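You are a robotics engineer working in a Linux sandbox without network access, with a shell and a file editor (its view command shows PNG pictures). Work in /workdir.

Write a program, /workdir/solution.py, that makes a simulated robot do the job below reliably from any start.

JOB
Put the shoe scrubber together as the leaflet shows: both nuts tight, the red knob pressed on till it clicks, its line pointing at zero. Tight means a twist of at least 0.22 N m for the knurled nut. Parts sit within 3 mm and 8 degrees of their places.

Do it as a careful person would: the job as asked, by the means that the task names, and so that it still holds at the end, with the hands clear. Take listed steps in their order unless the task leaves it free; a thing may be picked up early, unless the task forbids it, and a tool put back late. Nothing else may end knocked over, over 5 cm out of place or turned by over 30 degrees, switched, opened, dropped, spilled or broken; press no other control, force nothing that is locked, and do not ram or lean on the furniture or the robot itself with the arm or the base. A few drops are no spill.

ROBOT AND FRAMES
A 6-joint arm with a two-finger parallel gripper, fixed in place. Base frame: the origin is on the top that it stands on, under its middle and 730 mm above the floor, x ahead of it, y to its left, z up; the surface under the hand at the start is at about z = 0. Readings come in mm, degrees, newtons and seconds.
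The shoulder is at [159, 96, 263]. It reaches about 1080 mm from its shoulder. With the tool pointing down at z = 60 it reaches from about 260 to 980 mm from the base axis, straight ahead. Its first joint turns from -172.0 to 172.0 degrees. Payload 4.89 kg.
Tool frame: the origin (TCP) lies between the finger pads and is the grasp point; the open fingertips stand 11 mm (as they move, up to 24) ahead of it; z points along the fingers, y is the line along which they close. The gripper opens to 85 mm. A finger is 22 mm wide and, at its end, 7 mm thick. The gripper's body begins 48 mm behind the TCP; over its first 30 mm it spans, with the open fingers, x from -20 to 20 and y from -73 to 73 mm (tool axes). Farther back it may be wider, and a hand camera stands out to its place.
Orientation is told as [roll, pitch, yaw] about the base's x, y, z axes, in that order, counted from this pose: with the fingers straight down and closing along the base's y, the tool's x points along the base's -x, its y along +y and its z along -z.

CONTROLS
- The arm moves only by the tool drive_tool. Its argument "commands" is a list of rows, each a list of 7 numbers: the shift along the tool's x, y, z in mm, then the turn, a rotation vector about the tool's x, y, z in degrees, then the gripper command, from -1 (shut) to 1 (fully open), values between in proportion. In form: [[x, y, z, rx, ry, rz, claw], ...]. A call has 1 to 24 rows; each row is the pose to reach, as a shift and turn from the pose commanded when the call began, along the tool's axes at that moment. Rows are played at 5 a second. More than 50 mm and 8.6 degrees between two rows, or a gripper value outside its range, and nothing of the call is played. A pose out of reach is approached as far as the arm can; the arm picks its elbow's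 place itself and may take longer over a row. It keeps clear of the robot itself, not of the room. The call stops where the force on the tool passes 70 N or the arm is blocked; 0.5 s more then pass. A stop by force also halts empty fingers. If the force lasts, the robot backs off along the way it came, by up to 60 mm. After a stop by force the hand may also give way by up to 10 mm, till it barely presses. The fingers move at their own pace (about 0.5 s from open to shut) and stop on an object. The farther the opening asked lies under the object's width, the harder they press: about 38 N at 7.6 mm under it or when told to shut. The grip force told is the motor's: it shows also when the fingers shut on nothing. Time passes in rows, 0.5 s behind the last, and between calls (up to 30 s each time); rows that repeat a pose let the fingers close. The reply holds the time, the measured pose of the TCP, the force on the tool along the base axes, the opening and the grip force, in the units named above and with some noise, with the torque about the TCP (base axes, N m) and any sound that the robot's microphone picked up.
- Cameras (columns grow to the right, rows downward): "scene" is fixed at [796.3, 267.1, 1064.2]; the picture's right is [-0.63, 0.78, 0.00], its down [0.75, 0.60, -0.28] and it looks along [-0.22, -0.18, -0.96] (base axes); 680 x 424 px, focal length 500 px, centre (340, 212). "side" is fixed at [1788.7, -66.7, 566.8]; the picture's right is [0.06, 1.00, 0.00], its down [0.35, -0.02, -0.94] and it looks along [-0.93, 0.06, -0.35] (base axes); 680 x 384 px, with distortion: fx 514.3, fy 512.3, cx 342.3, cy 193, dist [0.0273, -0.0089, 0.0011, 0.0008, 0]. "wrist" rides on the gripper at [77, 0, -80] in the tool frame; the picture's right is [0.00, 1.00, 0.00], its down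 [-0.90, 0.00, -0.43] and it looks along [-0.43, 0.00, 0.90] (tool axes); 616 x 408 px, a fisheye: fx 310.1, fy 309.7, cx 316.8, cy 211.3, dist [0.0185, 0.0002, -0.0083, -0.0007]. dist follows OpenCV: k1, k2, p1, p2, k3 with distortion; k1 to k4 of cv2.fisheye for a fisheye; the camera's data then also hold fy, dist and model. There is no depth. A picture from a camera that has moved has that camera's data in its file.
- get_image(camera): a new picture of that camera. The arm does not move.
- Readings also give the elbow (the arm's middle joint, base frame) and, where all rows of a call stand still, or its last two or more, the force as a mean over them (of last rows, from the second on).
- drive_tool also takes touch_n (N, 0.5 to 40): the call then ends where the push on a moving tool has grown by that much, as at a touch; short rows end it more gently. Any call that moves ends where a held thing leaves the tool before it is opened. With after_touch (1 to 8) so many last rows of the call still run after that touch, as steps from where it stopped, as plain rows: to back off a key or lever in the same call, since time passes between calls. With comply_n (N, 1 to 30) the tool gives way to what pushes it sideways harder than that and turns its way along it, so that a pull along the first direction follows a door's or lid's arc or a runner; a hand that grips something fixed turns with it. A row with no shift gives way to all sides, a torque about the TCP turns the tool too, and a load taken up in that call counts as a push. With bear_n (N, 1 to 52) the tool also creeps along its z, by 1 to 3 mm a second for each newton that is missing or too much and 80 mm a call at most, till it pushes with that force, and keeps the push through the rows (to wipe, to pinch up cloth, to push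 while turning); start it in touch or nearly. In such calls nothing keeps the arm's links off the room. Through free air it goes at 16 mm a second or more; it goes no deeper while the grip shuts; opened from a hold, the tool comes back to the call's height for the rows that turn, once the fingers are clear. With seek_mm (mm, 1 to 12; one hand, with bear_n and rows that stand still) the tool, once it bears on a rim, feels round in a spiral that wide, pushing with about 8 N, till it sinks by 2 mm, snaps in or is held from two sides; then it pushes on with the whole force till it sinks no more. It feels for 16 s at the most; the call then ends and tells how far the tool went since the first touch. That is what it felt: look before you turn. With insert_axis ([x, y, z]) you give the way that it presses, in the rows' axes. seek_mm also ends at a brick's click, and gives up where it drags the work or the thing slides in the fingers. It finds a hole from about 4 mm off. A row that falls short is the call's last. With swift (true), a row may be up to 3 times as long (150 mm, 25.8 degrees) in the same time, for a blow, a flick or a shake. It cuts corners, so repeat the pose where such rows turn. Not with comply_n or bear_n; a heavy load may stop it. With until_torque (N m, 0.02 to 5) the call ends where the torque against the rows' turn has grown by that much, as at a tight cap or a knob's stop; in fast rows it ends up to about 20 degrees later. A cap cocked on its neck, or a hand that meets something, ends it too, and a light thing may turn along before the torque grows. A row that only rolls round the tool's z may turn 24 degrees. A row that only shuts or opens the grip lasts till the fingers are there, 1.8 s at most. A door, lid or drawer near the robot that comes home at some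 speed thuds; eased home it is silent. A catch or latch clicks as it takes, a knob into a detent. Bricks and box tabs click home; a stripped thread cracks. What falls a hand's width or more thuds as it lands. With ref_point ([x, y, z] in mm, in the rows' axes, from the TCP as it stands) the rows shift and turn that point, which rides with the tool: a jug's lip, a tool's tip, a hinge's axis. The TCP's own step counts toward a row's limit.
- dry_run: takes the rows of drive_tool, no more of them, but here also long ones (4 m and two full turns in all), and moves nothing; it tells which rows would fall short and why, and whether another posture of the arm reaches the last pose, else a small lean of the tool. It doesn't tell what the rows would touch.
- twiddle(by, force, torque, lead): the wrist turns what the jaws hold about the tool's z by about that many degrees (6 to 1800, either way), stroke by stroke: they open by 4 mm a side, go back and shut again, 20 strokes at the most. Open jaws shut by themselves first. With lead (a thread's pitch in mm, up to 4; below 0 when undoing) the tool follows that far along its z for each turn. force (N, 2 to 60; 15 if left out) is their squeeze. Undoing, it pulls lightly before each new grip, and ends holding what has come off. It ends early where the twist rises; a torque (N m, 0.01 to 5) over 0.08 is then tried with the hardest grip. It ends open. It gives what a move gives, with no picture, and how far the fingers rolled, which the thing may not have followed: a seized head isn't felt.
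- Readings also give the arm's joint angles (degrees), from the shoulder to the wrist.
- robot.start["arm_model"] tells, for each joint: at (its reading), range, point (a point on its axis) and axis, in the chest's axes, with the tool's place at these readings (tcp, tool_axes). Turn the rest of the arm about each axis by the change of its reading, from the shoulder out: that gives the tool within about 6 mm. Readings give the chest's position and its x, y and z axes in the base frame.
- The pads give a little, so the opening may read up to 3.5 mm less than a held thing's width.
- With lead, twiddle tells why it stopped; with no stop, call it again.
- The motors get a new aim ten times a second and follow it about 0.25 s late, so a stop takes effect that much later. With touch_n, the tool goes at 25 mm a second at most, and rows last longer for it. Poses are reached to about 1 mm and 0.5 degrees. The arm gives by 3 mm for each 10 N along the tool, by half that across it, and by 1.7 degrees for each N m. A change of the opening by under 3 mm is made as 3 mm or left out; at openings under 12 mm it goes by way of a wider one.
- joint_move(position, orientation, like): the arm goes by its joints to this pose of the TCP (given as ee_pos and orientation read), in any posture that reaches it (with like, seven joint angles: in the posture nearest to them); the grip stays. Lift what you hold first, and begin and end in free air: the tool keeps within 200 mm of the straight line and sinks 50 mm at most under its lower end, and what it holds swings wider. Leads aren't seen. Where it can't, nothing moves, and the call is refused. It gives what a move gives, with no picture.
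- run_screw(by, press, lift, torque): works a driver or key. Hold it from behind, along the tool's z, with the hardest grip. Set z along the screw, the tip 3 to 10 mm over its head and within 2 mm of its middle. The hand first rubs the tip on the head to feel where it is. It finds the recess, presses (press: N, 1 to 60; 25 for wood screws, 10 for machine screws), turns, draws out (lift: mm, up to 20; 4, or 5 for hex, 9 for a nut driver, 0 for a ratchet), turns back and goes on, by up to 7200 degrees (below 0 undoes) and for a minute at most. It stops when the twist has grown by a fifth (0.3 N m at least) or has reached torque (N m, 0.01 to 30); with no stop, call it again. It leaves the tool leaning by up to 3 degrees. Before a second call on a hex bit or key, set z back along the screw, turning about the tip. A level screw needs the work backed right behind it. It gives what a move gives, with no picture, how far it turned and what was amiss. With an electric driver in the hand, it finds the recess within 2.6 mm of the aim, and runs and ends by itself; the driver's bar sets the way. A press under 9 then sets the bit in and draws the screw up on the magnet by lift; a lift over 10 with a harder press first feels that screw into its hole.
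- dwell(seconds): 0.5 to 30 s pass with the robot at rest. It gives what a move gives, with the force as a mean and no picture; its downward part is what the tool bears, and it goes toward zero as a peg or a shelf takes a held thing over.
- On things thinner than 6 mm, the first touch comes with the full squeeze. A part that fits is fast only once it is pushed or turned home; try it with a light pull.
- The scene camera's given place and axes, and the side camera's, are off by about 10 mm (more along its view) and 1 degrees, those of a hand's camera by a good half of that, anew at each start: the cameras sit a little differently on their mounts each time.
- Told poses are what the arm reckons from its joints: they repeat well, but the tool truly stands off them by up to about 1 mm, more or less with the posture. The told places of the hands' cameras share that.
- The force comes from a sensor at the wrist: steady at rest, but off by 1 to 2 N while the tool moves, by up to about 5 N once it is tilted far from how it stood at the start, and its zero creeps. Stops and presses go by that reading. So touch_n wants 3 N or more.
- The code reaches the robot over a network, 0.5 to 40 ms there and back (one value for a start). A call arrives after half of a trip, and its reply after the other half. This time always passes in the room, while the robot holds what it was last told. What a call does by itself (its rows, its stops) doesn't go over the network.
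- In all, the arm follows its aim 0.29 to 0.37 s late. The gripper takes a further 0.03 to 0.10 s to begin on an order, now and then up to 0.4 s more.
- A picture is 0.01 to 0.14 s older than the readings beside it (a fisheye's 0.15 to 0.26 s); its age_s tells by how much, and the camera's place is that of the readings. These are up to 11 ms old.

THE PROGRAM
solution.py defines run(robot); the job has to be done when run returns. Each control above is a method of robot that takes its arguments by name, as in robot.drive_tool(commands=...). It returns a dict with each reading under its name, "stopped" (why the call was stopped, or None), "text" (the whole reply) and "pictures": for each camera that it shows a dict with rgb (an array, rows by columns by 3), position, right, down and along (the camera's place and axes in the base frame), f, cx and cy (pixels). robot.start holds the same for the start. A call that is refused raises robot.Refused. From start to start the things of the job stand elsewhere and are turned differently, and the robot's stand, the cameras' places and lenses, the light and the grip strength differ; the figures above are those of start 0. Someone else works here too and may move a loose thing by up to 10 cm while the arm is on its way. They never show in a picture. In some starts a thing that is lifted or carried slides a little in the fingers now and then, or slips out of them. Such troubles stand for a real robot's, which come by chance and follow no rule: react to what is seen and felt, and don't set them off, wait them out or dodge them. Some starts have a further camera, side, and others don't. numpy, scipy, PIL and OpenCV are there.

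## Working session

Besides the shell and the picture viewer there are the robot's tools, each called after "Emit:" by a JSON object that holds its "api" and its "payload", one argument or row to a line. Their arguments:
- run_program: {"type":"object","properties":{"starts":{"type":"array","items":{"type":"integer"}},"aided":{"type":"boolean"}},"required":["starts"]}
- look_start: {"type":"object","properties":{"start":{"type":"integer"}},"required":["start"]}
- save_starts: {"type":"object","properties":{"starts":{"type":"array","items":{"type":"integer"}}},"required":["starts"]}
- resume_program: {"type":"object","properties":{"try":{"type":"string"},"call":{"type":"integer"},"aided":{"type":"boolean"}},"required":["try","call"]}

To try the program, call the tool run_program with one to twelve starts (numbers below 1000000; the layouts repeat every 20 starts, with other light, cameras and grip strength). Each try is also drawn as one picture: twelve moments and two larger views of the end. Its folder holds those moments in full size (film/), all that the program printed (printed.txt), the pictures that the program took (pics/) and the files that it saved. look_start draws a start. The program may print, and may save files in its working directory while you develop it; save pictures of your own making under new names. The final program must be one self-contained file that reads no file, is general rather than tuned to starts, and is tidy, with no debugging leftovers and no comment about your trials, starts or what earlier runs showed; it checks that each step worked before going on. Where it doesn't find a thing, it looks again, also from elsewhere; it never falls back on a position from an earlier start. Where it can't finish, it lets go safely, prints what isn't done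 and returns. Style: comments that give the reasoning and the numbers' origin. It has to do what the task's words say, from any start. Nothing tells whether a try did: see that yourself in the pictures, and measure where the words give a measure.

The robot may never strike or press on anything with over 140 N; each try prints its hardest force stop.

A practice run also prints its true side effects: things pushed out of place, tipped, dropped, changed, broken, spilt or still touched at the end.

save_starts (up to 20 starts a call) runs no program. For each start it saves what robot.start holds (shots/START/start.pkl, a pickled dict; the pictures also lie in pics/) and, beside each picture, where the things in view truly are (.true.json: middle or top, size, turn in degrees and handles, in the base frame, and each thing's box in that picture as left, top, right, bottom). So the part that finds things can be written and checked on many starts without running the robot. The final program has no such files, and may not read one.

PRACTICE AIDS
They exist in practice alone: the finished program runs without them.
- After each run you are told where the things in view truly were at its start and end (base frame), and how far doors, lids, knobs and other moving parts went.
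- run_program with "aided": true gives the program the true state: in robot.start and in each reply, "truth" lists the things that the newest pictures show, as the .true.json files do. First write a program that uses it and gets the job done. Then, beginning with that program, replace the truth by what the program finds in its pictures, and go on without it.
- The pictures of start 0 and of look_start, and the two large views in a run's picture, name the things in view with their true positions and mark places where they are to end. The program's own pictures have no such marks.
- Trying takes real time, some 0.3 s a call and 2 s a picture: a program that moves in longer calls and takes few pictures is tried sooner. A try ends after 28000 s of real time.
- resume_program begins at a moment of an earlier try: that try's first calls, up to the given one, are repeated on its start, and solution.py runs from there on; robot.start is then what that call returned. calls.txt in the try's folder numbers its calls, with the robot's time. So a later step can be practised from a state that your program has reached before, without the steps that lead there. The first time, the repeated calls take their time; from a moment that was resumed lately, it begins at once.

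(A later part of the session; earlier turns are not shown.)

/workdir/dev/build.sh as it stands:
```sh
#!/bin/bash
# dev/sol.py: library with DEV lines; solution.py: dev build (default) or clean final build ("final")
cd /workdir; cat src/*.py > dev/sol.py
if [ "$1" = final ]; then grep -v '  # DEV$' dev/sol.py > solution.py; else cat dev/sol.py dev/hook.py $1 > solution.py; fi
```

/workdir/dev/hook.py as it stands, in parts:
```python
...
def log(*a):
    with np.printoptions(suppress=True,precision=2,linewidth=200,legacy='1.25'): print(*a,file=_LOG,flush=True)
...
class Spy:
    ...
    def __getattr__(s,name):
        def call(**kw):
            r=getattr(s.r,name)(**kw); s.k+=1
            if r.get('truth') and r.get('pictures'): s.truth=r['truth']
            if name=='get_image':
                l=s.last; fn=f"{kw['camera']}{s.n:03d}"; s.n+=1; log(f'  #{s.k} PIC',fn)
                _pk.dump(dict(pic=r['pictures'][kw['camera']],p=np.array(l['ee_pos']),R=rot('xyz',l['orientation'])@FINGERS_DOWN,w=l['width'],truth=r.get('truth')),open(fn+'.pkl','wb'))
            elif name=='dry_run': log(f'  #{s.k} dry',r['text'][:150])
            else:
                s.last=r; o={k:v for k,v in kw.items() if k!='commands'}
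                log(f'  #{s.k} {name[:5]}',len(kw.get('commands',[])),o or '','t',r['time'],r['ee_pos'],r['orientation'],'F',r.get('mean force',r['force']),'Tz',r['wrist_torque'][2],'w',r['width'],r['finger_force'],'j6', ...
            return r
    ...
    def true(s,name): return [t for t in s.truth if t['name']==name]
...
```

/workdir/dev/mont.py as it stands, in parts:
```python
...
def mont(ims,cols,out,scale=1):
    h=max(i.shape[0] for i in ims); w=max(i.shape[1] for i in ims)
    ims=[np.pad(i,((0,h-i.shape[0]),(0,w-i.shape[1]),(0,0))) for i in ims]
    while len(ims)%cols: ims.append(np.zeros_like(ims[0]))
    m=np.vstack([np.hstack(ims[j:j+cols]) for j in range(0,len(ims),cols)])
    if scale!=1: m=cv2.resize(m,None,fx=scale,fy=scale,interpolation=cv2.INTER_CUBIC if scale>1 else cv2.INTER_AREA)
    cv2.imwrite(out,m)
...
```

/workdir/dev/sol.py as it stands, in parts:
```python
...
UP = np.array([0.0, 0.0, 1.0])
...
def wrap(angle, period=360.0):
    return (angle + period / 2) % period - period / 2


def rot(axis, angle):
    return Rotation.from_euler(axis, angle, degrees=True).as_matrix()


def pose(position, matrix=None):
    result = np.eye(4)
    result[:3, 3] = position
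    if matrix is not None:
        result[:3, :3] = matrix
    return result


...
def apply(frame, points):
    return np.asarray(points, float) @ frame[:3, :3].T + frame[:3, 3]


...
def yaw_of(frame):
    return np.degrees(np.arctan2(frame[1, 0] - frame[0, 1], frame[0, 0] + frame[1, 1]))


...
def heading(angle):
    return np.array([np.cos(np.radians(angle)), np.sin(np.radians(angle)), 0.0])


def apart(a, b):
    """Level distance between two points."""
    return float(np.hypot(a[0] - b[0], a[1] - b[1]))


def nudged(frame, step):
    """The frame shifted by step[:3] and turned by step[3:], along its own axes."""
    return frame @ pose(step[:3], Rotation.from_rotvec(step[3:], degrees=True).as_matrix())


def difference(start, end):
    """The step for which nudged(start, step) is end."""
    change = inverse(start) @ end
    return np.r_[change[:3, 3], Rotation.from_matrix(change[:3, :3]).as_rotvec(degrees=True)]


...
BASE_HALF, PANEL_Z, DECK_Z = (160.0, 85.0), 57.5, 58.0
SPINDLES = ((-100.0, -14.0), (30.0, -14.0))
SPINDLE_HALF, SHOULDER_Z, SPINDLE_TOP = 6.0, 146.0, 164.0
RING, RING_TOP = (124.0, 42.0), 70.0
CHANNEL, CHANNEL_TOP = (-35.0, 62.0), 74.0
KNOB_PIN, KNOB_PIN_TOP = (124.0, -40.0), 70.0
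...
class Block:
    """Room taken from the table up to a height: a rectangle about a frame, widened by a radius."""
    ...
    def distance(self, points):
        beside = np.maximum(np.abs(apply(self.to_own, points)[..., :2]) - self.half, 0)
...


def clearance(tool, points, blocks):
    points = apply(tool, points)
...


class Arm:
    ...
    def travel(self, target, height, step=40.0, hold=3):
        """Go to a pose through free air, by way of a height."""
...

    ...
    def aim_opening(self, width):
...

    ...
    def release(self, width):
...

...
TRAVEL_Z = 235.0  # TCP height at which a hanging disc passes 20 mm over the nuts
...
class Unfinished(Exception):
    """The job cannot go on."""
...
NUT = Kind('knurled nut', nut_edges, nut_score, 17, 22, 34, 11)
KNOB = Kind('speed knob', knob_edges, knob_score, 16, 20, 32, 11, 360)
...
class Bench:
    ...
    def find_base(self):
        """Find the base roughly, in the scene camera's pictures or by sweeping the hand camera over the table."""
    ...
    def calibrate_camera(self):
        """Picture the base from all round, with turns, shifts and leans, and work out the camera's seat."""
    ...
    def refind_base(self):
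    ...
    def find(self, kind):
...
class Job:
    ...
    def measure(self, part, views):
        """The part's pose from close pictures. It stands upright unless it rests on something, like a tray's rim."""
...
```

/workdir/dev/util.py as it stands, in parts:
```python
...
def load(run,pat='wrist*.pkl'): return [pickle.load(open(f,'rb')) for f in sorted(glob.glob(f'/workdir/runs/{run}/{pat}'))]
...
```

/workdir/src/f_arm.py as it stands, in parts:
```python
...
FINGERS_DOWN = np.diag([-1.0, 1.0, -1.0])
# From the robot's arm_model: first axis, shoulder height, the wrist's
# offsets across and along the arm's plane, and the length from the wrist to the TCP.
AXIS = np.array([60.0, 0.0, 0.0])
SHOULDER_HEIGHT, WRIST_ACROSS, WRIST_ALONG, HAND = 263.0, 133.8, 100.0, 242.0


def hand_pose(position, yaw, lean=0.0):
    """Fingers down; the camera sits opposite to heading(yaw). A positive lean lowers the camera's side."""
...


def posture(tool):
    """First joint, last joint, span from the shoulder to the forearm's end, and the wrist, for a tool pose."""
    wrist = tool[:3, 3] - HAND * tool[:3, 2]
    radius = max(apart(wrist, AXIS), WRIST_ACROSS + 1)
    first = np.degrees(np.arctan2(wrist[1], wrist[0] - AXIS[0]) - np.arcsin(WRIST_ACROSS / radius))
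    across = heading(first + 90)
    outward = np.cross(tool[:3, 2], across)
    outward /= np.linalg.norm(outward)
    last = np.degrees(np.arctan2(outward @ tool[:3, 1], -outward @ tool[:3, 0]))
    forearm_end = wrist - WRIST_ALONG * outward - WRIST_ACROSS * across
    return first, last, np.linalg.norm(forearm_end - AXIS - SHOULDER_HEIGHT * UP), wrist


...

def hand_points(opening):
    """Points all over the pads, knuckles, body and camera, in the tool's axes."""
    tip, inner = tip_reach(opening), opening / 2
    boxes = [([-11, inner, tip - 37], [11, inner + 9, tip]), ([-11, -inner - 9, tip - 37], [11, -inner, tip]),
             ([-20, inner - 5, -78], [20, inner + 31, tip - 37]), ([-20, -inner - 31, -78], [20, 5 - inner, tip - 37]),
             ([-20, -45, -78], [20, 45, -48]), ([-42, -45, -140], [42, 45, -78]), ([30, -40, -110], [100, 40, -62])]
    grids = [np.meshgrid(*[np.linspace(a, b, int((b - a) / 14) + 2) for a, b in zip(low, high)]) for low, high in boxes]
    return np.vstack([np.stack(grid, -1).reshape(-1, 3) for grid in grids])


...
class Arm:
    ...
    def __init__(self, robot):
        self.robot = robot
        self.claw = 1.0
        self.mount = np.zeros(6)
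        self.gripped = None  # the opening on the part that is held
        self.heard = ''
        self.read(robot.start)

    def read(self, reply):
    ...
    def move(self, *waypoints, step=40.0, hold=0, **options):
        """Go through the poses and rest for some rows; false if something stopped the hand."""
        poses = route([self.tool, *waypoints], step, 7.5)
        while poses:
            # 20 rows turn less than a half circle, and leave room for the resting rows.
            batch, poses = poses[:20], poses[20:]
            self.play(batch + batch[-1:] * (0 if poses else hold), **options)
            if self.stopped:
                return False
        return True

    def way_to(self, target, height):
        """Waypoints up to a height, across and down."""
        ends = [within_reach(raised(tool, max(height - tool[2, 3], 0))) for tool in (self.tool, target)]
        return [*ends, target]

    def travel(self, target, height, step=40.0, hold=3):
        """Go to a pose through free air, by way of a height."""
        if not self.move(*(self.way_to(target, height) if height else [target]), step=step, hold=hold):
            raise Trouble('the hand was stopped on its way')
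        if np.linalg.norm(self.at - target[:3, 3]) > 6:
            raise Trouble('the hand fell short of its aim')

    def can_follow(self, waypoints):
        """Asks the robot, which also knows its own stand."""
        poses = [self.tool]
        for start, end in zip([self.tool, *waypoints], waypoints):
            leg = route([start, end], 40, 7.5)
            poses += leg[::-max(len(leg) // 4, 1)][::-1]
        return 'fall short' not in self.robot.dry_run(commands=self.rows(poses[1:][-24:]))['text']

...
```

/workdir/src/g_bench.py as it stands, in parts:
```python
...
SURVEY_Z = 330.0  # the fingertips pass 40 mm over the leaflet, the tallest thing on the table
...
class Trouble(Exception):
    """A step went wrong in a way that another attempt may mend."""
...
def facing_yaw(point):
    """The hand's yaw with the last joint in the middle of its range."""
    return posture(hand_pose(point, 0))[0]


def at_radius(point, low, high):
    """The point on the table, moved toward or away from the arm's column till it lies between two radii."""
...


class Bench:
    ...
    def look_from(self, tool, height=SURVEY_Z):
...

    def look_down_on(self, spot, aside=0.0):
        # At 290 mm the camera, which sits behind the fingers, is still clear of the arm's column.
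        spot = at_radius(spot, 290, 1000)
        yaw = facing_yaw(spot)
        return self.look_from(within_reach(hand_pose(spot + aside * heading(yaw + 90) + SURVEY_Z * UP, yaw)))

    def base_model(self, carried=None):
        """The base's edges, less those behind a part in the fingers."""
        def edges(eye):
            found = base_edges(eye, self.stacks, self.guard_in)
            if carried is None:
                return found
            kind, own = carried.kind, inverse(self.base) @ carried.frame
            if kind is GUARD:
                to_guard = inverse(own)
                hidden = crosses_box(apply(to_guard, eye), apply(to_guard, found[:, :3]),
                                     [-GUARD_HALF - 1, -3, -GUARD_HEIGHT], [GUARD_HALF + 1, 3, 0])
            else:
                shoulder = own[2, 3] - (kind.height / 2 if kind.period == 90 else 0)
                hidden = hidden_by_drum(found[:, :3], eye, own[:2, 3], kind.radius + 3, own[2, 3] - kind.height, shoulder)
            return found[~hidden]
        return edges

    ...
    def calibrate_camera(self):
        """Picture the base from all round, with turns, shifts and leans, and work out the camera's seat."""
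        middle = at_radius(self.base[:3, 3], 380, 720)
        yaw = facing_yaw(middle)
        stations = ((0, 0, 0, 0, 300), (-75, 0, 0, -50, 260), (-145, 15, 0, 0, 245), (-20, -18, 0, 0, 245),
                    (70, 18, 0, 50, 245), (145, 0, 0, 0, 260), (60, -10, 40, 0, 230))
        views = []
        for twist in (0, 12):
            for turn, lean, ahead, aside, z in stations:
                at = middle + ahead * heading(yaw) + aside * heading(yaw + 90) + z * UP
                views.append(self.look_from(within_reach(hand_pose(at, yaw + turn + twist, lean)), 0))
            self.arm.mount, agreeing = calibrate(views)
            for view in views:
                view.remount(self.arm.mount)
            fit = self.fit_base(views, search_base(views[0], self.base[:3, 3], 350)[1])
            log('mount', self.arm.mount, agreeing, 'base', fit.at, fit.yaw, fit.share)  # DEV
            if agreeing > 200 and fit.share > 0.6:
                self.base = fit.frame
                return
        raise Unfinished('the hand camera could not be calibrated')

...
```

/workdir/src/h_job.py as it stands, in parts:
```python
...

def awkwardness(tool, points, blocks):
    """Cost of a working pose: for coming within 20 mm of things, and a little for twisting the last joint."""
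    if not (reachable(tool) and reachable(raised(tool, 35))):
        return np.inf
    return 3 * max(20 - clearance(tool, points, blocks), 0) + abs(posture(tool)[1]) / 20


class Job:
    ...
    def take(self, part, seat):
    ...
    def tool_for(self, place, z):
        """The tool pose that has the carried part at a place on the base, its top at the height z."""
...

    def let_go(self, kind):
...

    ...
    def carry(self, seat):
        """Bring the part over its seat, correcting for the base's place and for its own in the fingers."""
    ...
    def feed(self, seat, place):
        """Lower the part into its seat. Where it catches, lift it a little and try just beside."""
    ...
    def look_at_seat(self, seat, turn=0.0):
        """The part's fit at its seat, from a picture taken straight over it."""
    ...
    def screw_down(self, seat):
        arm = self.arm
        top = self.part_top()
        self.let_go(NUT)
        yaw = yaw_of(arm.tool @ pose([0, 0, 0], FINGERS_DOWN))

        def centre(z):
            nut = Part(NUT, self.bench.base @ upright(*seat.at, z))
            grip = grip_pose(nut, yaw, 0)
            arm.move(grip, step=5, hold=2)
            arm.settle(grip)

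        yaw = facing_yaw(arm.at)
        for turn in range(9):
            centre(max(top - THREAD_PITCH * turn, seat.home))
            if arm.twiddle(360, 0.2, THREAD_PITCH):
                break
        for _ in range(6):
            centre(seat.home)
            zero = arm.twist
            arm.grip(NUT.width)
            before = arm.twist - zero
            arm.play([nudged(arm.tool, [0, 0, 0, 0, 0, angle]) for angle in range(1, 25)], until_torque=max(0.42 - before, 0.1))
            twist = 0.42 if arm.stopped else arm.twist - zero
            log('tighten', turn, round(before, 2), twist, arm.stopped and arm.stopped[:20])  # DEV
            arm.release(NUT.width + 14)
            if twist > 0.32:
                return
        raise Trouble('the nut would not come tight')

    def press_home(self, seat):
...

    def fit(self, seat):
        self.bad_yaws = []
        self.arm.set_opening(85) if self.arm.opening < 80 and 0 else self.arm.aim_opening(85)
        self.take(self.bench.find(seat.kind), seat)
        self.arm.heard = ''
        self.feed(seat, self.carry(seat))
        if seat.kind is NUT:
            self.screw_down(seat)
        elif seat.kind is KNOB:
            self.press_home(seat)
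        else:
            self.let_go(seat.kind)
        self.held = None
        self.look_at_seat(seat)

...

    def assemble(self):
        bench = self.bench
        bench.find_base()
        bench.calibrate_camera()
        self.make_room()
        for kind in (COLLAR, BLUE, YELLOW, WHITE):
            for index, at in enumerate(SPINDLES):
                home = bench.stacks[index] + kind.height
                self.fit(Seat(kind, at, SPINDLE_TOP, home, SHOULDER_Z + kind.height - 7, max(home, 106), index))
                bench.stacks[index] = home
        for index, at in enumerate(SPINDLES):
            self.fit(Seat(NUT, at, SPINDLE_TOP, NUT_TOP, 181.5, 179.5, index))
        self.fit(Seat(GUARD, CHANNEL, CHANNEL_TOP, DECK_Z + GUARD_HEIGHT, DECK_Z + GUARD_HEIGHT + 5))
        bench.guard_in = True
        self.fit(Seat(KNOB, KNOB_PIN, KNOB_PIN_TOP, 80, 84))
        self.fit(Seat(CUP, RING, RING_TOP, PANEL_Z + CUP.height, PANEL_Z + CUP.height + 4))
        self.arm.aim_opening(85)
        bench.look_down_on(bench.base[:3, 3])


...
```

```bash
cd /workdir; tail -n 2 runs/017_start21/log.txt; head -n 30 runs/017_start38/log.txt | cut -c1-230; cat runs/017_start35/log.txt; ls runs/017_start35 runs/017_start21; python3 -c "
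import pickle
st=pickle.load(open('shots/35/start.pkl','rb'))
print({k:v for k,v in st.items() if k not in('pictures',)})
"
```

```text
seated seal collar [-0.19 -0.07 -0.5   0.  ] 0.79 48 ERR [0.4 0.  0.8] yaw -1 tilt 0
  #71 drive 16  t 109.7 [293.5, 167.6, 327.6] [0.0, -0.3, 18.8] F [-4.36, 0.32, 0.4] Tz 0.0 w 85.3 0.1 j6 -10.9 STOP stopped in row 14: the arm was blocked; the commanded pose is now the measured one {'the upper arm leant on something, up to 47 N': '', 'hardest press of base, trunk or arm so far': '39 N', 'stops so far': 1}
  #1 PIC scene000
  #2 PIC wrist001
  #3 drive 15  t 4.3 [346.7, 38.4, 330.8] [0.0, -0.3, -19.7] F [-0.24, -0.23, 0.13] Tz 0.0 w 85.2 0.1 j6 -0.3  
  #4 PIC wrist002
find_base 0.5652755498886108 [322.37  37.65   0.42] -7.484652489738461 0.8045112781954887 266
  #5 drive 6  t 6.5 [436.6, 54.1, 299.1] [0.1, 0.3, -12.6] F [0.44, 0.24, 0.46] Tz 0.01 w 85.2 0.2 j6 0.1  
  #6 PIC wrist003
  #7 drive 13  t 9.8 [425.4, 5.1, 260.2] [-0.2, 0.0, -87.3] F [0.31, 0.2, 0.42] Tz 0.0 w 85.2 0.0 j6 66.7  
  #8 PIC wrist004
  #9 drive 13  t 13.1 [436.1, 54.1, 244.5] [0.2, -14.9, -157.6] F [0.4, -0.15, -0.67] Tz -0.02 w 85.2 0.0 j6 151.0  
  #10 PIC wrist005
  #11 drive 21  t 18.1 [437.0, 53.6, 245.0] [0.3, 18.1, -32.3] F [0.64, 0.88, 0.34] Tz 0.06 w 85.2 0.1 j6 15.5  
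  #12 PIC wrist006
  #13 drive 16  t 22.0 [446.2, 103.0, 244.9] [-0.1, -17.7, 57.4] F [0.16, 1.0, 1.87] Tz -0.01 w 85.2 0.1 j6 -72.3  
  #14 PIC wrist007
  #15 drive 14  t 25.5 [436.7, 53.6, 260.5] [0.0, 0.0, 132.7] F [0.21, 0.6, 0.22] Tz -0.02 w 85.2 0.1 j6 -145.2  
  #16 PIC wrist008
  #17 drive 15  t 29.2 [475.5, 45.2, 229.8] [0.1, 9.9, 47.3] F [-0.04, 0.06, -0.77] Tz 0.0 w 85.2 0.1 j6 -54.6  
  #18 PIC wrist009
mount [ 1.21  0.73  0.23  0.12 -0.04  0.4 ] 1813 base [323.44  39.1    0.45] -7.7961918002999475 0.8063897763578275
  #19 drive 13  t 34.4 [350.6, 20.7, 199.8] [0.1, 0.1, -7.6] F [0.35, 0.12, 0.36] Tz 0.01 w 45.2 0.2 j6 -15.8  
  #20 drive 12 {'touch_n': 10} t 37.5 [351.6, 21.0, 140.2] [0.1, 0.1, -7.6] F [0.2, 0.7, 0.5] Tz 0.01 w 45.2 0.1 j6 -15.6  
  #21 drive 4  t 39.4 [351.6, 21.1, 140.2] [-0.2, 0.0, -7.7] F [0.56, 0.88, 0.8] Tz -0.08 w 12.0 41.2 j6 -15.2  
  #22 drive 18  t 43.7 [388.4, 30.3, 136.1] [-0.3, 1.0, -7.3] F [-16.26, -4.28, -1.77] Tz 0.31 w 12.0 41.0 j6 -11.0  
  #23 drive 4  t 45.8 [388.3, 30.2, 136.1] [-0.3, 1.0, -7.1] F [-0.2, 0.47, -0.2] Tz 0.0 w 44.9 0.1 j6 -11.2  
  #24 drive 11  t 48.7 [355.6, 8.5, 334.0] [0.3, -1.2, -16.8] F [-0.12, 0.53, 0.26] Tz 0.0 w 84.8 0.0 j6 -9.0  
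  #25 PIC wrist010
  #26 drive 8  t 51.0 [379.2, 91.9, 329.9] [0.0, -0.1, -16.8] F [0.34, 0.56, 0.21] Tz 0.01 w 84.8 0.1 j6 9.0  
  #27 PIC wrist011
refind_base [349.39  48.24   0.13] -5.153719229919654 0.7514018691588785 535
  #1 PIC scene000
  #2 PIC wrist001
  #3 drive 18  t 1.6 [-155.6, -749.3, 334.8] [0.0, 0.0, -3.0] F [-0.6, 0.0, 0.6] Tz 0.02 w 85.2 0.0 j6 -112.9  {'out of reach, approached as far as the arm can': "row 2 (row 2: the arm would meet the robot's body; short by 18.0 mm and 4.0 degrees)"}
runs/017_start21:
calls.txt
film
film.png
log.txt
pics
printed.txt
scene000.pkl
scene010.pkl
solution.py
wrist001.pkl
wrist002.pkl
wrist003.pkl
wrist004.pkl
wrist005.pkl
wrist006.pkl
wrist007.pkl
wrist008.pkl
wrist009.pkl
wrist011.pkl
wrist012.pkl
wrist013.pkl
wrist014.pkl
wrist015.pkl
wrist016.pkl
wrist017.pkl
wrist018.pkl
wrist019.pkl
wrist020.pkl
wrist021.pkl
wrist022.pkl
wrist023.pkl
wrist024.pkl
wrist025.pkl
wrist026.pkl

runs/017_start35:
calls.txt
film
film.png
log.txt
pics
printed.txt
scene000.pkl
solution.py
wrist001.pkl
{'stopped': None, 'text': 'time: 0.0\nee_pos: [-168.5, -757.1, 334.7]\norientation: [0.0, 0.0, 0.0]\nforce: [0.0, 0.0, 0.0]\nwrist_torque: [0.0, 0.0, 0.0]\nwidth: 85.2\nfinger_force: 0.2\njoint angles: [-116.5, 42.6, 0.0, 47.3, 89.9, 90.0, -116.6]\nelbow: [-62.1, -260.1, 575.9]\nchest position: [0.1, -0.1, 263.0]\nchest axes: [[1.0, -0.0002, 0.0], [0.0002, 1.0, 0.0], [0.0, 0.0, 1.0]]', 'time': 0.0, 'ee_pos': [-168.5, -757.1, 334.7], 'orientation': [0.0, 0.0, 0.0], 'force': [0.0, 0.0, 0.0], 'wrist_torque': [0.0, 0.0, 0.0], 'width': 85.2, 'finger_force': 0.2, 'joint angles': [-116.5, 42.6, 0.0, 47.3, 89.9, 90.0, -116.6], 'elbow': [-62.1, -260.1, 575.9], 'chest position': [0.1, -0.1, 263.0], 'chest axes': [[1.0, -0.0002, 0.0], [0.0002, 1.0, 0.0],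 [0.0, 0.0, 1.0]], 'arm_model': {'at': [-116.54, 42.57, 0.0, 47.31, 89.86, 89.99, -116.57], 'range': [[-170.0, 170.0], [-95.0, 112.0], [0.0, 0.0], [2.0, 164.0], [-66.0, 273.0], [-170.0, 170.0], [-175.0, 175.0]], 'point': [[60.0, 0.0, 0.0], [183.5, -61.7, 0.0], [183.5, -61.7, 0.0], [-62.2, -260.4, 313.0], [-237.3, -611.1, 313.8], [-123.7, -667.8, 313.8], [-168.4, -757.2, 213.8]], 'axis': [[0.0, 0.0, 1.0], [0.8946, -0.4468, 0.0], [0.0, 0.0, 0.0], [0.8946, -0.4468, 0.0], [-0.8946, 0.4468, 0.0], [0.4468, 0.8946, 0.0003], [0.0003, 0.0002, -1.0]], 'slides': [False, False, False, False, False, False, False], 'tcp': [-168.3, -757.2, 71.8], 'tool_axes': [[-1.0, -0.0006, -0.0003], [-0.0006, 1.0, 0.0002], [0.0003, 0.0002, -1.0]]}}
```

View /workdir/shots/35/pics/000_scene.png

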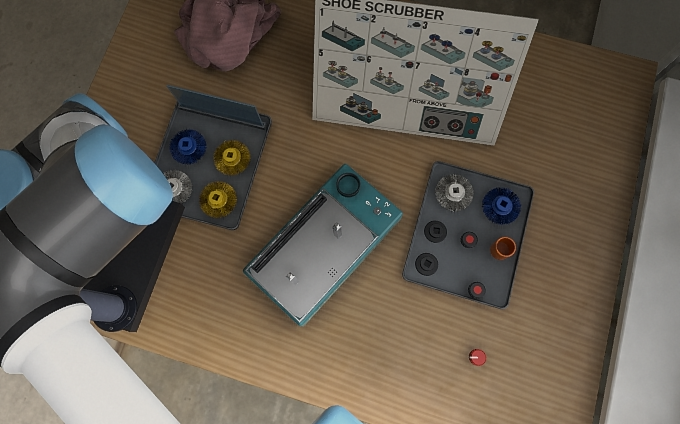

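View /workdir/runs/017_start21/film.png

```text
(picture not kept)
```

```bash
cd /workdir; ls runs/017_start21/film runs/017_start35/film shots/21/pics shots/35/pics; cat runs/017_start21/printed.txt | tail -20; cat dev/mont.py
```

```text
runs/017_start21/film:
00_0s.png
01_6s.png
02_12s.png
03_28s.png
04_37s.png
05_49s.png
06_58s.png
07_70s.png
08_81s.png
09_94s.png
10_100s.png
11_110s.png

runs/017_start35/film:
00_0s.png
01_0s.png
02_0s.png
03_0s.png
04_0s.png
05_0s.png
06_0s.png
07_0s.png
08_0s.png
09_2s.png
10_2s.png
11_2s.png

shots/21/pics:
000_scene.json
000_scene.png
000_scene.true.json
000_side.json
000_side.png
000_side.true.json
000_wrist.json
000_wrist.png
000_wrist.true.json

shots/35/pics:
000_scene.json
000_scene.png
000_scene.true.json
000_side.json
000_side.png
000_side.true.json
000_wrist.json
000_wrist.png
000_wrist.true.json
    self.fit(Seat(kind, at, SPINDLE_TOP, home, SHOULDER_Z + kind.height - 7, max(home, 106), index))
    ~~~~~~~~^^^^^^^^^^^^^^^^^^^^^^^^^^^^^^^^^^^^^^^^^^^^^^^^^^^^^^^^^^^^^^^^^^^^^^^^^^^^^^^^^^^^^^^^
  File "solution.py", line 1336, in fit
    self.take(self.bench.find(seat.kind), seat)
              ~~~~~~~~~~~~~~~^^^^^^^^^^^
  File "solution.py", line 1065, in find
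    found = [part for part in self.survey(spot) if part.kind is kind]
                              ~~~~~~~~~~~^^^^^^
  File "solution.py", line 1015, in survey
    views = [self.look_down_on(spot, aside) for aside in (-45, 45)]
             ~~~~~~~~~~~~~~~~~^^^^^^^^^^^^^
  File "solution.py", line 923, in look_down_on
    return self.look_from(within_reach(hand_pose(spot + aside * heading(yaw + 90) + SURVEY_Z * UP, yaw)))
           ~~~~~~~~~~~~~~^^^^^^^^^^^^^^^^^^^^^^^^^^^^^^^^^^^^^^^^^^^^^^^^^^^^^^^^^^^^^^^^^^^^^^^^^^^^^^^^
  File "solution.py", line 916, in look_from
    self.arm.travel(tool, height)
    ~~~~~~~~~~~~~~~^^^^^^^^^^^^^^
  File "solution.py", line 779, in travel
    raise Trouble('the hand was stopped on its way')
<run_path>.Trouble: the hand was stopped on its way
import sys,cv2,numpy as np,glob
# usage: mont.py out cols scale files...
def mont(ims,cols,out,scale=1):
    h=max(i.shape[0] for i in ims); w=max(i.shape[1] for i in ims)
    ims=[np.pad(i,((0,h-i.shape[0]),(0,w-i.shape[1]),(0,0))) for i in ims]
    while len(ims)%cols: ims.append(np.zeros_like(ims[0]))
    m=np.vstack([np.hstack(ims[j:j+cols]) for j in range(0,len(ims),cols)])
    if scale!=1: m=cv2.resize(m,None,fx=scale,fy=scale,interpolation=cv2.INTER_CUBIC if scale>1 else cv2.INTER_AREA)
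    cv2.imwrite(out,m)
if __name__=='__main__':
    mont([cv2.imread(f) for f in sys.argv[4:]],int(sys.argv[2]),sys.argv[1],float(sys.argv[3]))
```

```bash
cd /workdir; ls shots/*/pics/000_side.png | wc -l; for i in $(seq 0 19); do if [ -f shots/$i/pics/000_side.png ]; then echo -n "$i "; elif [ -f shots/$((i+20))/pics/000_side.png ]; then echo -n "$((i+20)) "; else echo -n "($i) "; fi; done; python3 - <<'E'
import cv2,sys
sys.path.insert(0,'dev')
from mont import mont
mont([cv2.imread(f'shots/{s}/pics/000_side.png') for s in (21,35)],2,'tmp/a.png',1.2)
E
```

```text
40
0 1 2 3 4 5 6 7 8 9 10 11 12 13 14 15 16 17 18 19 
```

View /workdir/tmp/a.png

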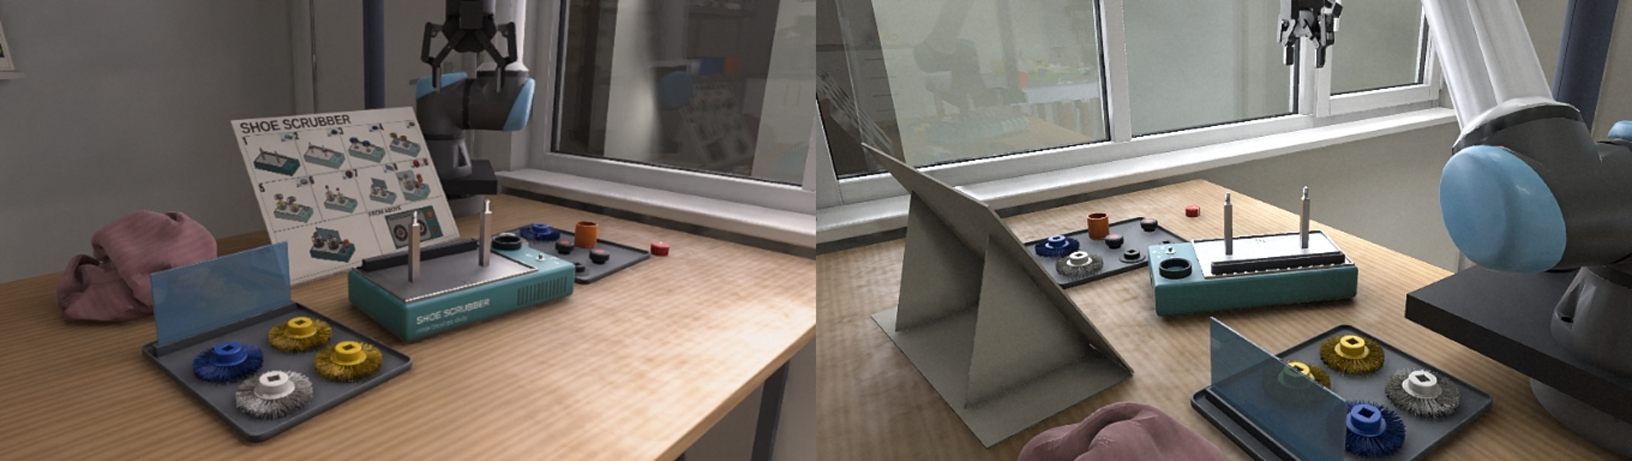

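```bash
cd /workdir; python3 - <<'E'
import cv2,sys
sys.path.insert(0,'dev')
from mont import mont
ims=[]
for s in range(20):
    im=cv2.imread(f'shots/{s}/pics/000_side.png'); cv2.putText(im,str(s),(10,40),0,1.3,(0,255,255),3); ims.append(im)
mont(ims,4,'tmp/a.png',0.68)
E
```

```text
(no output)
```

View /workdir/tmp/a.png

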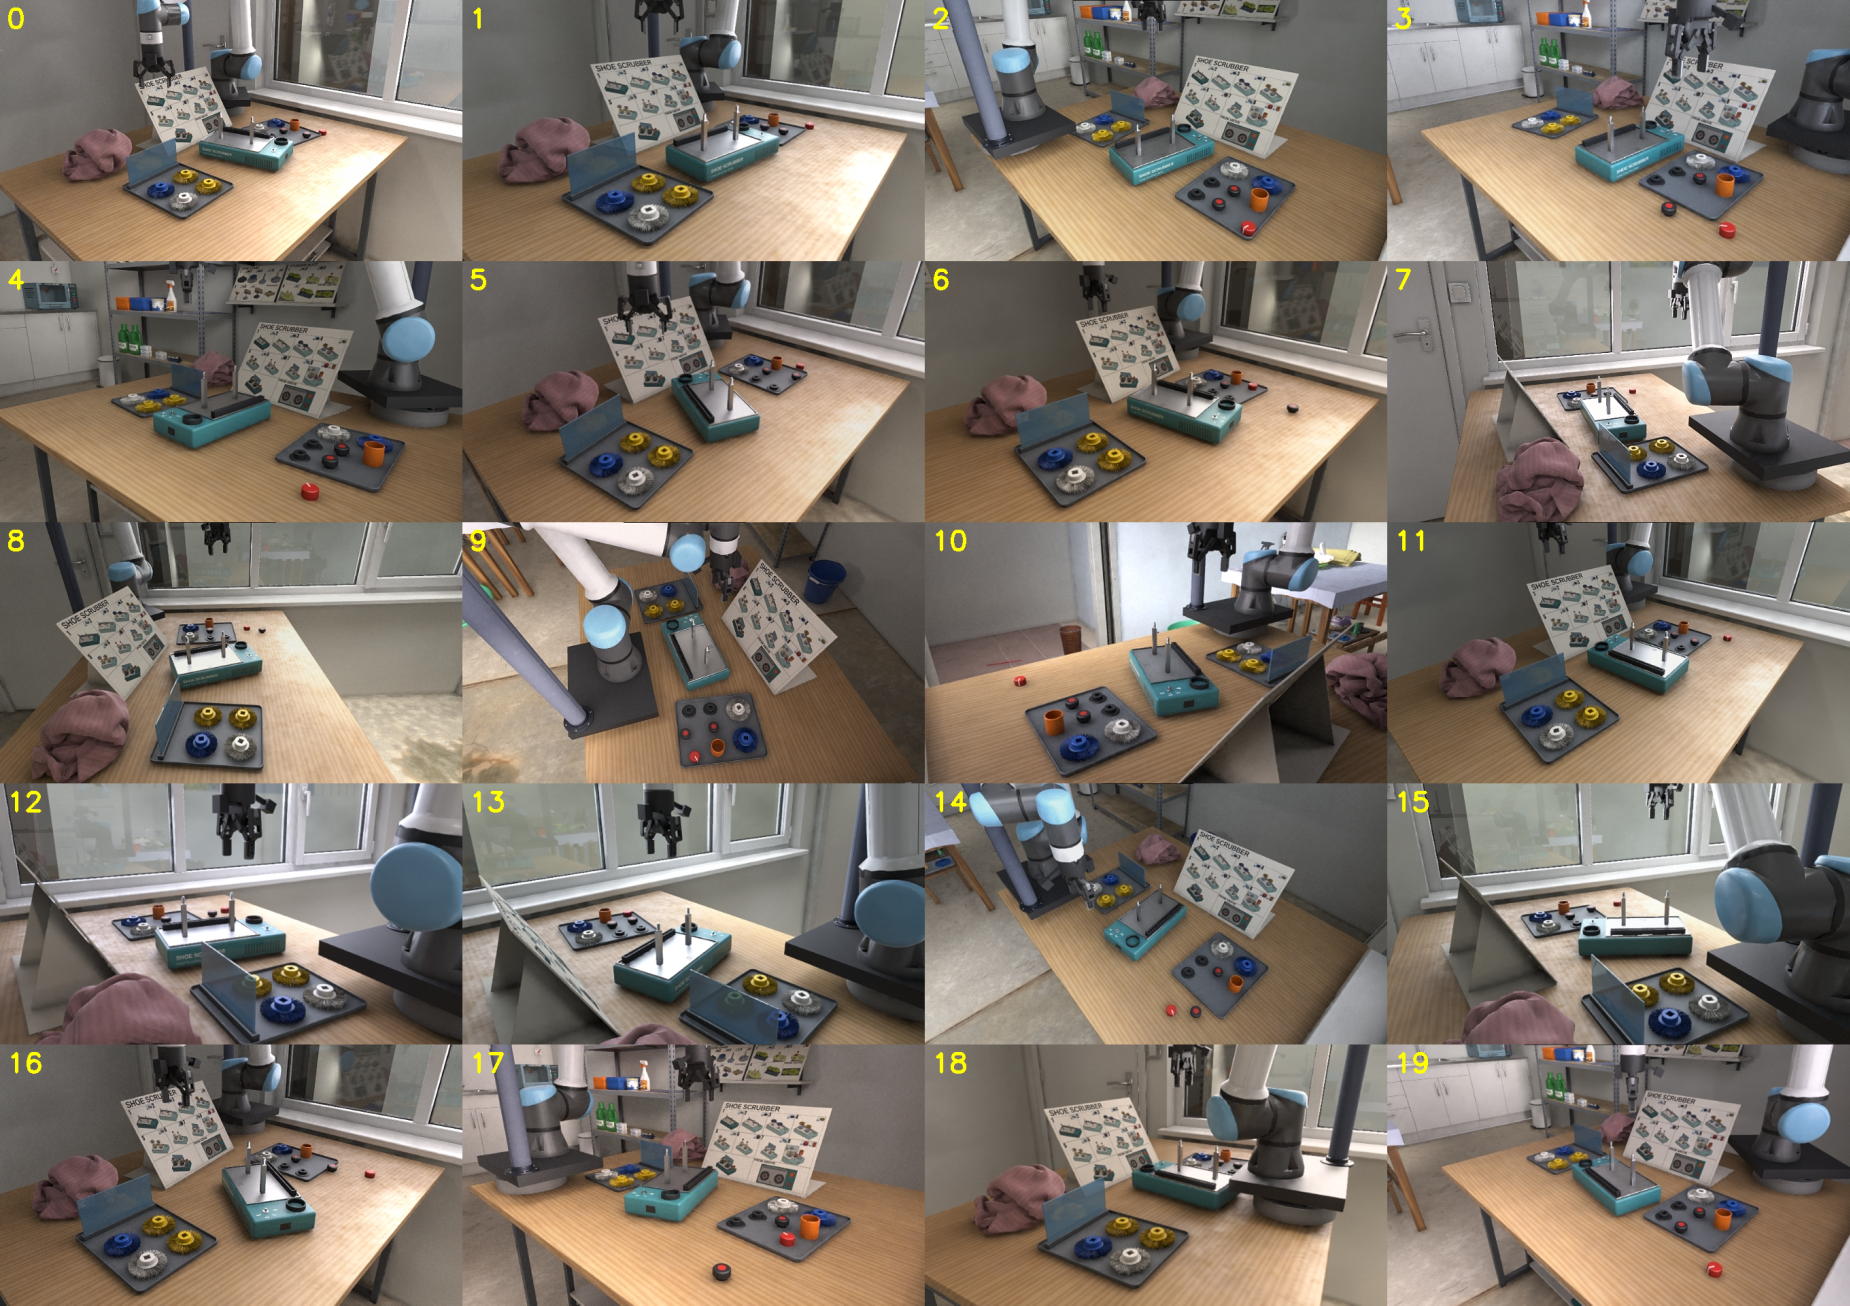

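```bash
cd /workdir
python3 - <<'E'
import re
s=open('src/f_arm.py').read()
a=s.index('def posture(tool):'); b=s.index('def hand_points(opening):')
new='''class Posture:
    """How the arm stands for a tool pose: its first and last joint, and where wrist and elbow are."""

    def __init__(self, tool):
        wrist = tool[:3, 3] - HAND * tool[:3, 2]
        self.radius = max(apart(wrist, AXIS), WRIST_ACROSS + 1)
        self.first = bearing_of(wrist) - np.degrees(np.arcsin(WRIST_ACROSS / self.radius))
        across = heading(self.first + 90)
        outward = np.cross(tool[:3, 2], across)
        outward /= np.linalg.norm(outward)
        self.last = np.degrees(np.arctan2(outward @ tool[:3, 1], -outward @ tool[:3, 0]))
        forearm_end = wrist - WRIST_ALONG * outward - WRIST_ACROSS * across - AXIS - SHOULDER_HEIGHT * UP
        self.span = np.linalg.norm(forearm_end)
        bend = np.arccos(np.clip((UPPER_ARM ** 2 + self.span ** 2 - FOREARM ** 2) / (2 * UPPER_ARM * self.span), -1, 1))
        self.elbow_back = -UPPER_ARM * np.cos(np.arctan2(forearm_end[2], forearm_end @ heading(self.first)) + bend)


def bearing_of(point):
    return np.degrees(np.arctan2(point[1], point[0] - AXIS[0]))


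def reachable(tool, margin=0.0):
    """Whether the arm gets there with some room to spare, in mm and degrees."""
    arm = Posture(tool)
    return (SPAN[0] + margin <= arm.span <= SPAN[1] - margin and arm.radius >= NEAREST_WRIST + margin
            and abs(arm.last) <= LAST_JOINT - margin)


def within_reach(tool, elbow_room=np.inf):
    """The pose, drawn toward or away from the arm's column as far as the elbow needs."""
    tool = tool.copy()
    for _ in range(150):
        arm = Posture(tool)
        if arm.span > SPAN[1] - 5:
            tool[:3, 3] -= heading(arm.first) * min(arm.span - SPAN[1] + 6, 20)
        elif arm.span < SPAN[0] + 3 or arm.radius < NEAREST_WRIST + 3 or arm.elbow_back > elbow_room:
            tool[:3, 3] += 2 * heading(bearing_of(tool[:3, 3] - HAND * tool[:3, 2]))
        else:
            break
    return tool


def raised(frame, height):
    return pose(frame[:3, 3] + height * UP, frame[:3, :3])


def at_height(frame, z):
    return raised(frame, z - frame[2, 3])


def backed(tool, distance):
    return nudged(tool, [0, 0, -distance, 0, 0, 0])


def between(start, end, share):
    """A pose part of the way. A long way is an arc about the column, which keeps the arm from folding up."""
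    def angles(tool):
        # The yaw is counted so that it never winds past the last joint's ends.
        result, arm = Rotation.from_matrix(tool[:3, :3] @ FINGERS_DOWN).as_euler('ZYX', degrees=True), Posture(tool)
        result[0] = arm.first - arm.last + wrap(result[0] - arm.first + arm.last)
        return result

    def mix(measure):
        return measure(start) + (measure(end) - measure(start)) * share

    at, matrix = mix(lambda tool: tool[:3, 3]), rot('ZYX', mix(angles)) @ FINGERS_DOWN
    if apart(start[:3, 3], end[:3, 3]) < 80:
        return pose(at, matrix)
    bearing, radius = mix(lambda tool: np.array([bearing_of(tool[:3, 3]), apart(tool[:3, 3], AXIS)]))
    return within_reach(pose(AXIS + radius * heading(bearing) + at[2] * UP, matrix))


def route(waypoints, step):
    """Poses along the legs, about a step apart and within a row's limits of 50 mm and 8.6 degrees."""
    poses = []
    for start, end in zip(waypoints, waypoints[1:]):
        whole = difference(start, end)
        count = int(max(np.linalg.norm(whole[:3]) / step, np.linalg.norm(whole[3:]) / 7.5)) + 1
        while True:
            leg = [start, *[between(start, end, share) for share in np.arange(1, count) / count], end]
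            sizes = np.linalg.norm(np.reshape([difference(p, q) for p, q in zip(leg, leg[1:])], (-1, 2, 3)), axis=2)
            if count > 90 or (sizes < [48, 8.4]).all():
                break
            count += count // 6 + 1
        poses += leg[1:]
    return poses


'''
s=s[:a]+new+s[b:]
s=s.replace('''SHOULDER_HEIGHT, WRIST_ACROSS, WRIST_ALONG, HAND = 263.0, 133.8, 100.0, 242.0
''','''SHOULDER_HEIGHT, UPPER_ARM, FOREARM = 263.0, 425.0, 392.0
WRIST_ACROSS, WRIST_ALONG, HAND = 133.8, 100.0, 242.0
# The elbow's range of 2 to 164 degrees as a distance from the shoulder, the nearest that the
# wrist may come to the arm's column, and the last joint's range, each with a little to spare.
SPAN, NEAREST_WRIST, LAST_JOINT = (155.0, 808.0), 195.0, 172.0
# Nothing tells what stands behind the robot, so the elbow swings back no farther than the
# shoulder sticks out, unless the work itself lies too near for that.
ELBOW_ROOM = 130.0
''')
s=s.replace('''# From the robot's arm_model: first axis, shoulder height, the wrist's
# offsets across and along the arm's plane, and the length from the wrist to the TCP.''','''# From the robot's arm_model: first axis, shoulder height, the two links, the wrist's
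# offsets across and along the arm's plane, and the length from the wrist to the TCP.''')
s=s.replace("poses = route([self.tool, *waypoints], step, 7.5)","poses = route([self.tool, *waypoints], step)")
s=s.replace("leg = route([start, end], 40, 7.5)","leg = route([start, end], 40)")
s=s.replace("""        self.mount = np.zeros(6)
        self.gripped""","""        self.mount = np.zeros(6)
        self.elbow_room = ELBOW_ROOM
        self.gripped""")
s=s.replace("""        ends = [within_reach(raised(tool, max(height - tool[2, 3], 0))) for tool in (self.tool, target)]
""","""        ends = [within_reach(at_height(tool, max(height, tool[2, 3])), self.elbow_room) for tool in (self.tool, target)]
""")
s=s.replace("""            raise Trouble('the hand was stopped on its way')
        if np.linalg.norm""","""            raise Trouble('the hand was stopped on its way')
        # Having borne a load, the arm may stand some millimetres beside its aim.
        if hold and 3 < np.linalg.norm(self.at - target[:3, 3]) < 15:
            self.move(target, hold=hold)
        if np.linalg.norm""")
s=s.replace("""target[:3, 3]) > 6:
            raise Trouble('the hand fell short""","""target[:3, 3]) > 8:
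            raise Trouble('the hand fell short""")
open('src/f_arm.py','w').write(s)

s=open('src/g_bench.py').read()
s=s.replace("return posture(hand_pose(point, 0))[0]","return Posture(hand_pose(point, 0)).first")
a=s.index('    def look_down_on('); b=s.index('    def base_model(')
s=s[:a]+'''    def look_down_on(self, spot, aside=0.0):
        """A picture from above a spot. Over a near one the hand leans inward, which keeps the elbow forward."""
        # At 290 mm the camera, which sits behind the fingers, is still clear of the arm's column.
        spot = at_radius(spot, 290, 1000)
        at = spot + aside * heading(facing_yaw(spot) + 90) + SURVEY_Z * UP
        for lean in (0, -8, -16, -24):
            tool = hand_pose(at, facing_yaw(spot), lean)
            if Posture(tool).elbow_back < self.arm.elbow_room:
                break
        return self.look_from(within_reach(tool, self.arm.elbow_room))

'''+s[b:]
s=s.replace("views.append(self.look_from(within_reach(hand_pose(at, yaw + turn + twist, lean)), 0))",
 "tool = within_reach(hand_pose(at, yaw + turn + twist, lean), self.arm.elbow_room)\n                views.append(self.look_from(tool, 0))")
open('src/g_bench.py','w').write(s)
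E
python3 - <<'E'
import json,glob,numpy as np
for s in range(20):
    T={}
    for cam in('scene','side','wrist'):
        t=json.load(open(f'/workdir/shots/{s}/pics/000_{cam}.true.json')); t=t if isinstance(t,list) else t['things']
        for x in t: T[(x['name'],round(x['centre'][0]),round(x['centre'][1]))]=x
    b=[x for k,x in T.items() if k[0]=='scrubber base'][0]
    c=np.array(b['centre'][:2]); y=np.radians(b['yaw']); R=np.array([[np.cos(y),-np.sin(y)],[np.sin(y),np.cos(y)]])
    seats=[c+R@np.array(p) for p in((-100,-14),(30,-14),(-35,62),(124,42),(124,-40))]
    parts=[(k[0],np.hypot(k[1]-60,k[2]),np.degrees(np.arctan2(k[2],k[1]-60))) for k in T if any(w in k[0] for w in('disc','collar','nut','knob','cup','guard'))]
    n=min(parts,key=lambda p:p[1])
    print(s,'seats r',[int(np.hypot(p[0]-60,p[1])) for p in seats],'nearest',n[0],int(n[1]),int(n[2]),'bearing range',int(min(p[2] for p in parts)),int(max(p[2] for p in parts)),len(parts))
E
```

```text
0 seats r [464, 537, 437, 565, 620] nearest white brush disc 294 31 bearing range -21 53 13
1 seats r [619, 547, 519, 457, 535] nearest blue brush disc 294 46 bearing range -22 56 13
2 seats r [506, 579, 479, 606, 662] nearest white brush disc 212 -32 bearing range -79 -19 13
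3 seats r [650, 544, 642, 516, 456] nearest blue brush disc 341 75 bearing range 21 91 13
4 seats r [495, 595, 498, 646, 687] nearest blue brush disc 288 54 bearing range -21 55 13
5 seats r [646, 522, 610, 460, 424] nearest blue brush disc 294 46 bearing range -23 57 13
6 seats r [582, 653, 553, 676, 734] nearest blue brush disc 342 77 bearing range 22 83 13
7 seats r [628, 519, 535, 411, 466] nearest white brush disc 204 -30 bearing range -85 -18 13
8 seats r [521, 577, 479, 589, 652] nearest blue brush disc 278 47 bearing range -22 50 13
9 seats r [306, 297, 219, 274, 348] nearest seal collar 277 -45 bearing range -64 69 13
10 seats r [518, 584, 485, 605, 664] nearest white brush disc 194 -49 bearing range -95 -30 13
11 seats r [680, 586, 686, 574, 506] nearest blue brush disc 345 77 bearing range 23 90 13
12 seats r [570, 501, 598, 522, 442] nearest white brush disc 201 -48 bearing range -93 -33 13
13 seats r [520, 484, 572, 535, 454] nearest white brush disc 198 -36 bearing range -80 -22 13
14 seats r [538, 504, 591, 556, 474] nearest white brush disc 197 -49 bearing range -90 -31 13
15 seats r [487, 557, 457, 581, 638] nearest white brush disc 201 -48 bearing range -91 -31 13
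16 seats r [598, 725, 652, 812, 822] nearest blue brush disc 341 76 bearing range 21 85 13
17 seats r [507, 499, 575, 569, 489] nearest white brush disc 202 -44 bearing range -93 -30 13
18 seats r [167, 292, 260, 397, 381] nearest seal collar 263 -46 bearing range -82 68 13
19 seats r [521, 570, 613, 666, 599] nearest blue brush disc 294 46 bearing range -23 55 13
```

```bash
cd /workdir; python3 - <<'E'
s=open('src/h_job.py').read()
s=s.replace('''def at_height(frame, z):
    return raised(frame, z - frame[2, 3])


''','')
s=s.replace('''def awkwardness(tool, points, blocks):
    """Cost of a working pose: for coming within 20 mm of things, and a little for twisting the last joint."""
    if not (reachable(tool) and reachable(raised(tool, 35))):
        return np.inf
    return 3 * max(20 - clearance(tool, points, blocks), 0) + abs(posture(tool)[1]) / 20
''','''def awkwardness(tool, points, blocks):
    """Cost of a working pose: for coming within 20 mm of things or near a joint's end, and for twisting the last joint."""
    if not (reachable(tool) and reachable(raised(tool, 35))):
        return np.inf
    tight = sum(not reachable(tool, margin) for margin in (3, 6, 9))
    return 3 * max(20 - clearance(tool, points, blocks), 0) + 15 * tight + abs(Posture(tool).last) / 20
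''')
s=s.replace("abs(posture(tool)[1])","abs(Posture(tool).last)")
a=s.index('    def fit(self, seat):'); b=s.index('    def assemble(self):')
s=s[:a]+'''    def attempt(self, seat):
        if self.held is None:
            self.arm.aim_opening(85)
            self.take(self.bench.find(seat.kind), seat)
        self.arm.heard = ''
        self.feed(seat, self.carry(seat))
        if seat.kind is NUT:
            self.screw_down(seat)
        elif seat.kind is KNOB:
            self.press_home(seat)
        else:
            self.let_go(seat.kind)
        self.look_at_seat(seat)

    def recover(self, seat):
        arm, bench = self.arm, self.bench
        if arm.gripped is None:
            self.held = None
            arm.release(max(seat.kind.width + 14, arm.opening))
        over_base = Block(bench.base, 999, 0, BASE_HALF).distance(arm.at) < 0
        arm.move(within_reach(at_height(arm.tool, max(TRAVEL_Z, arm.at[2])) if over_base else backed(arm.tool, 50)), step=15)
        if self.held is None:
            arm.aim_opening(85)
        bench.refind_base()

    def fit(self, seat):
        self.bad_yaws = []
        for _ in range(3):
            try:
                return self.attempt(seat)
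            except Trouble as trouble:
                print(f'Trying again: {trouble}.')
                log('TROUBLE', trouble)  # DEV
                self.recover(seat)
        raise Unfinished(f'the {seat.kind.name} could not be fitted')

    def make_room(self):
        """Draw the base a little outward if it stands too near for the hand to work upright over it."""
        arm, bench = self.arm, self.bench
        stood = bench.base[:3, 3]
        for _ in range(3):
            spindles = apply(bench.base, [[*at, 0] for at in SPINDLES])
            near, far = sorted(spindles, key=lambda point: apart(point, AXIS))
            shift = (at_radius(near, NEAREST_WRIST + 14, np.inf) - near) * [1, 1, 0]
            # A thing counts as in its place within 50 mm, so the shifts stay under that in all.
            length = min(np.linalg.norm(shift), 45 - apart(bench.base[:3, 3], stood))
            if length < 4:
                return
            shift *= length / np.linalg.norm(shift)
            # The fingers close along the pull, so that the spindle cannot slide out between them.
            grip = min((hand_pose(far + 130 * UP, yaw_of(bench.base) + turn) for turn in range(0, 360, 90)),
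                       key=lambda tool: abs(tool[:3, 0] @ shift) + abs(Posture(tool).last) / 100)
            arm.aim_opening(45)
            arm.travel(at_height(grip, 200), TRAVEL_Z)
            arm.move(grip, step=5, touch_n=10)
            arm.grip(2 * SPINDLE_HALF)
            arm.move(pose(arm.at + shift, arm.tool[:3, :3]), step=3, hold=3)
            arm.release(45)
            arm.travel(at_height(arm.tool, 200), 0)
            arm.aim_opening(85)
            bench.base = pose(bench.base[:3, 3] + shift, bench.base[:3, :3])
            bench.refind_base()

'''+s[b:]
s=s.replace('''        bench.find_base()
        bench.calibrate_camera()
''','''        bench.find_base()
        seats = apply(bench.base, [[*at, 300] for at in (*SPINDLES, CHANNEL, RING, KNOB_PIN)])
        self.arm.elbow_room = max(ELBOW_ROOM, *[Posture(hand_pose(at, 0)).elbow_back for at in seats])
        log('elbow room', self.arm.elbow_room)  # DEV
        bench.calibrate_camera()
''')
s=s.replace('''            arm.move(self.tool_for(aim, seat.caught - 6), step=3, touch_n=touch) if seat.caught - 6 > seat.release else \\
                arm.move(self.tool_for(aim, seat.release - 2), step=2.5, touch_n=touch)
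''','''            arm.move(self.tool_for(aim, max(seat.caught - 6, seat.release - 2)), step=3, touch_n=touch)
''')
s=s.replace('''        yaw = yaw_of(arm.tool @ pose([0, 0, 0], FINGERS_DOWN))

        def centre''','''        yaw = facing_yaw(arm.at)

        def centre''').replace('''        yaw = facing_yaw(arm.at)
        for turn in range(9):''','''        for turn in range(9):''')
open('src/h_job.py','w').write(s)
h=open('dev/hook.py').read()
h=h.replace("'j6',r['joint angles'][6],","'j',r['joint angles'][0],r['joint angles'][1],r['joint angles'][6],")
open('dev/hook.py','w').write(h)
E
grep -n "posture(" src/*.py; dev/build.sh; python3 -c "import sys; sys.path.insert(0,'dev'); import sol"
```

```text
(no output)
```

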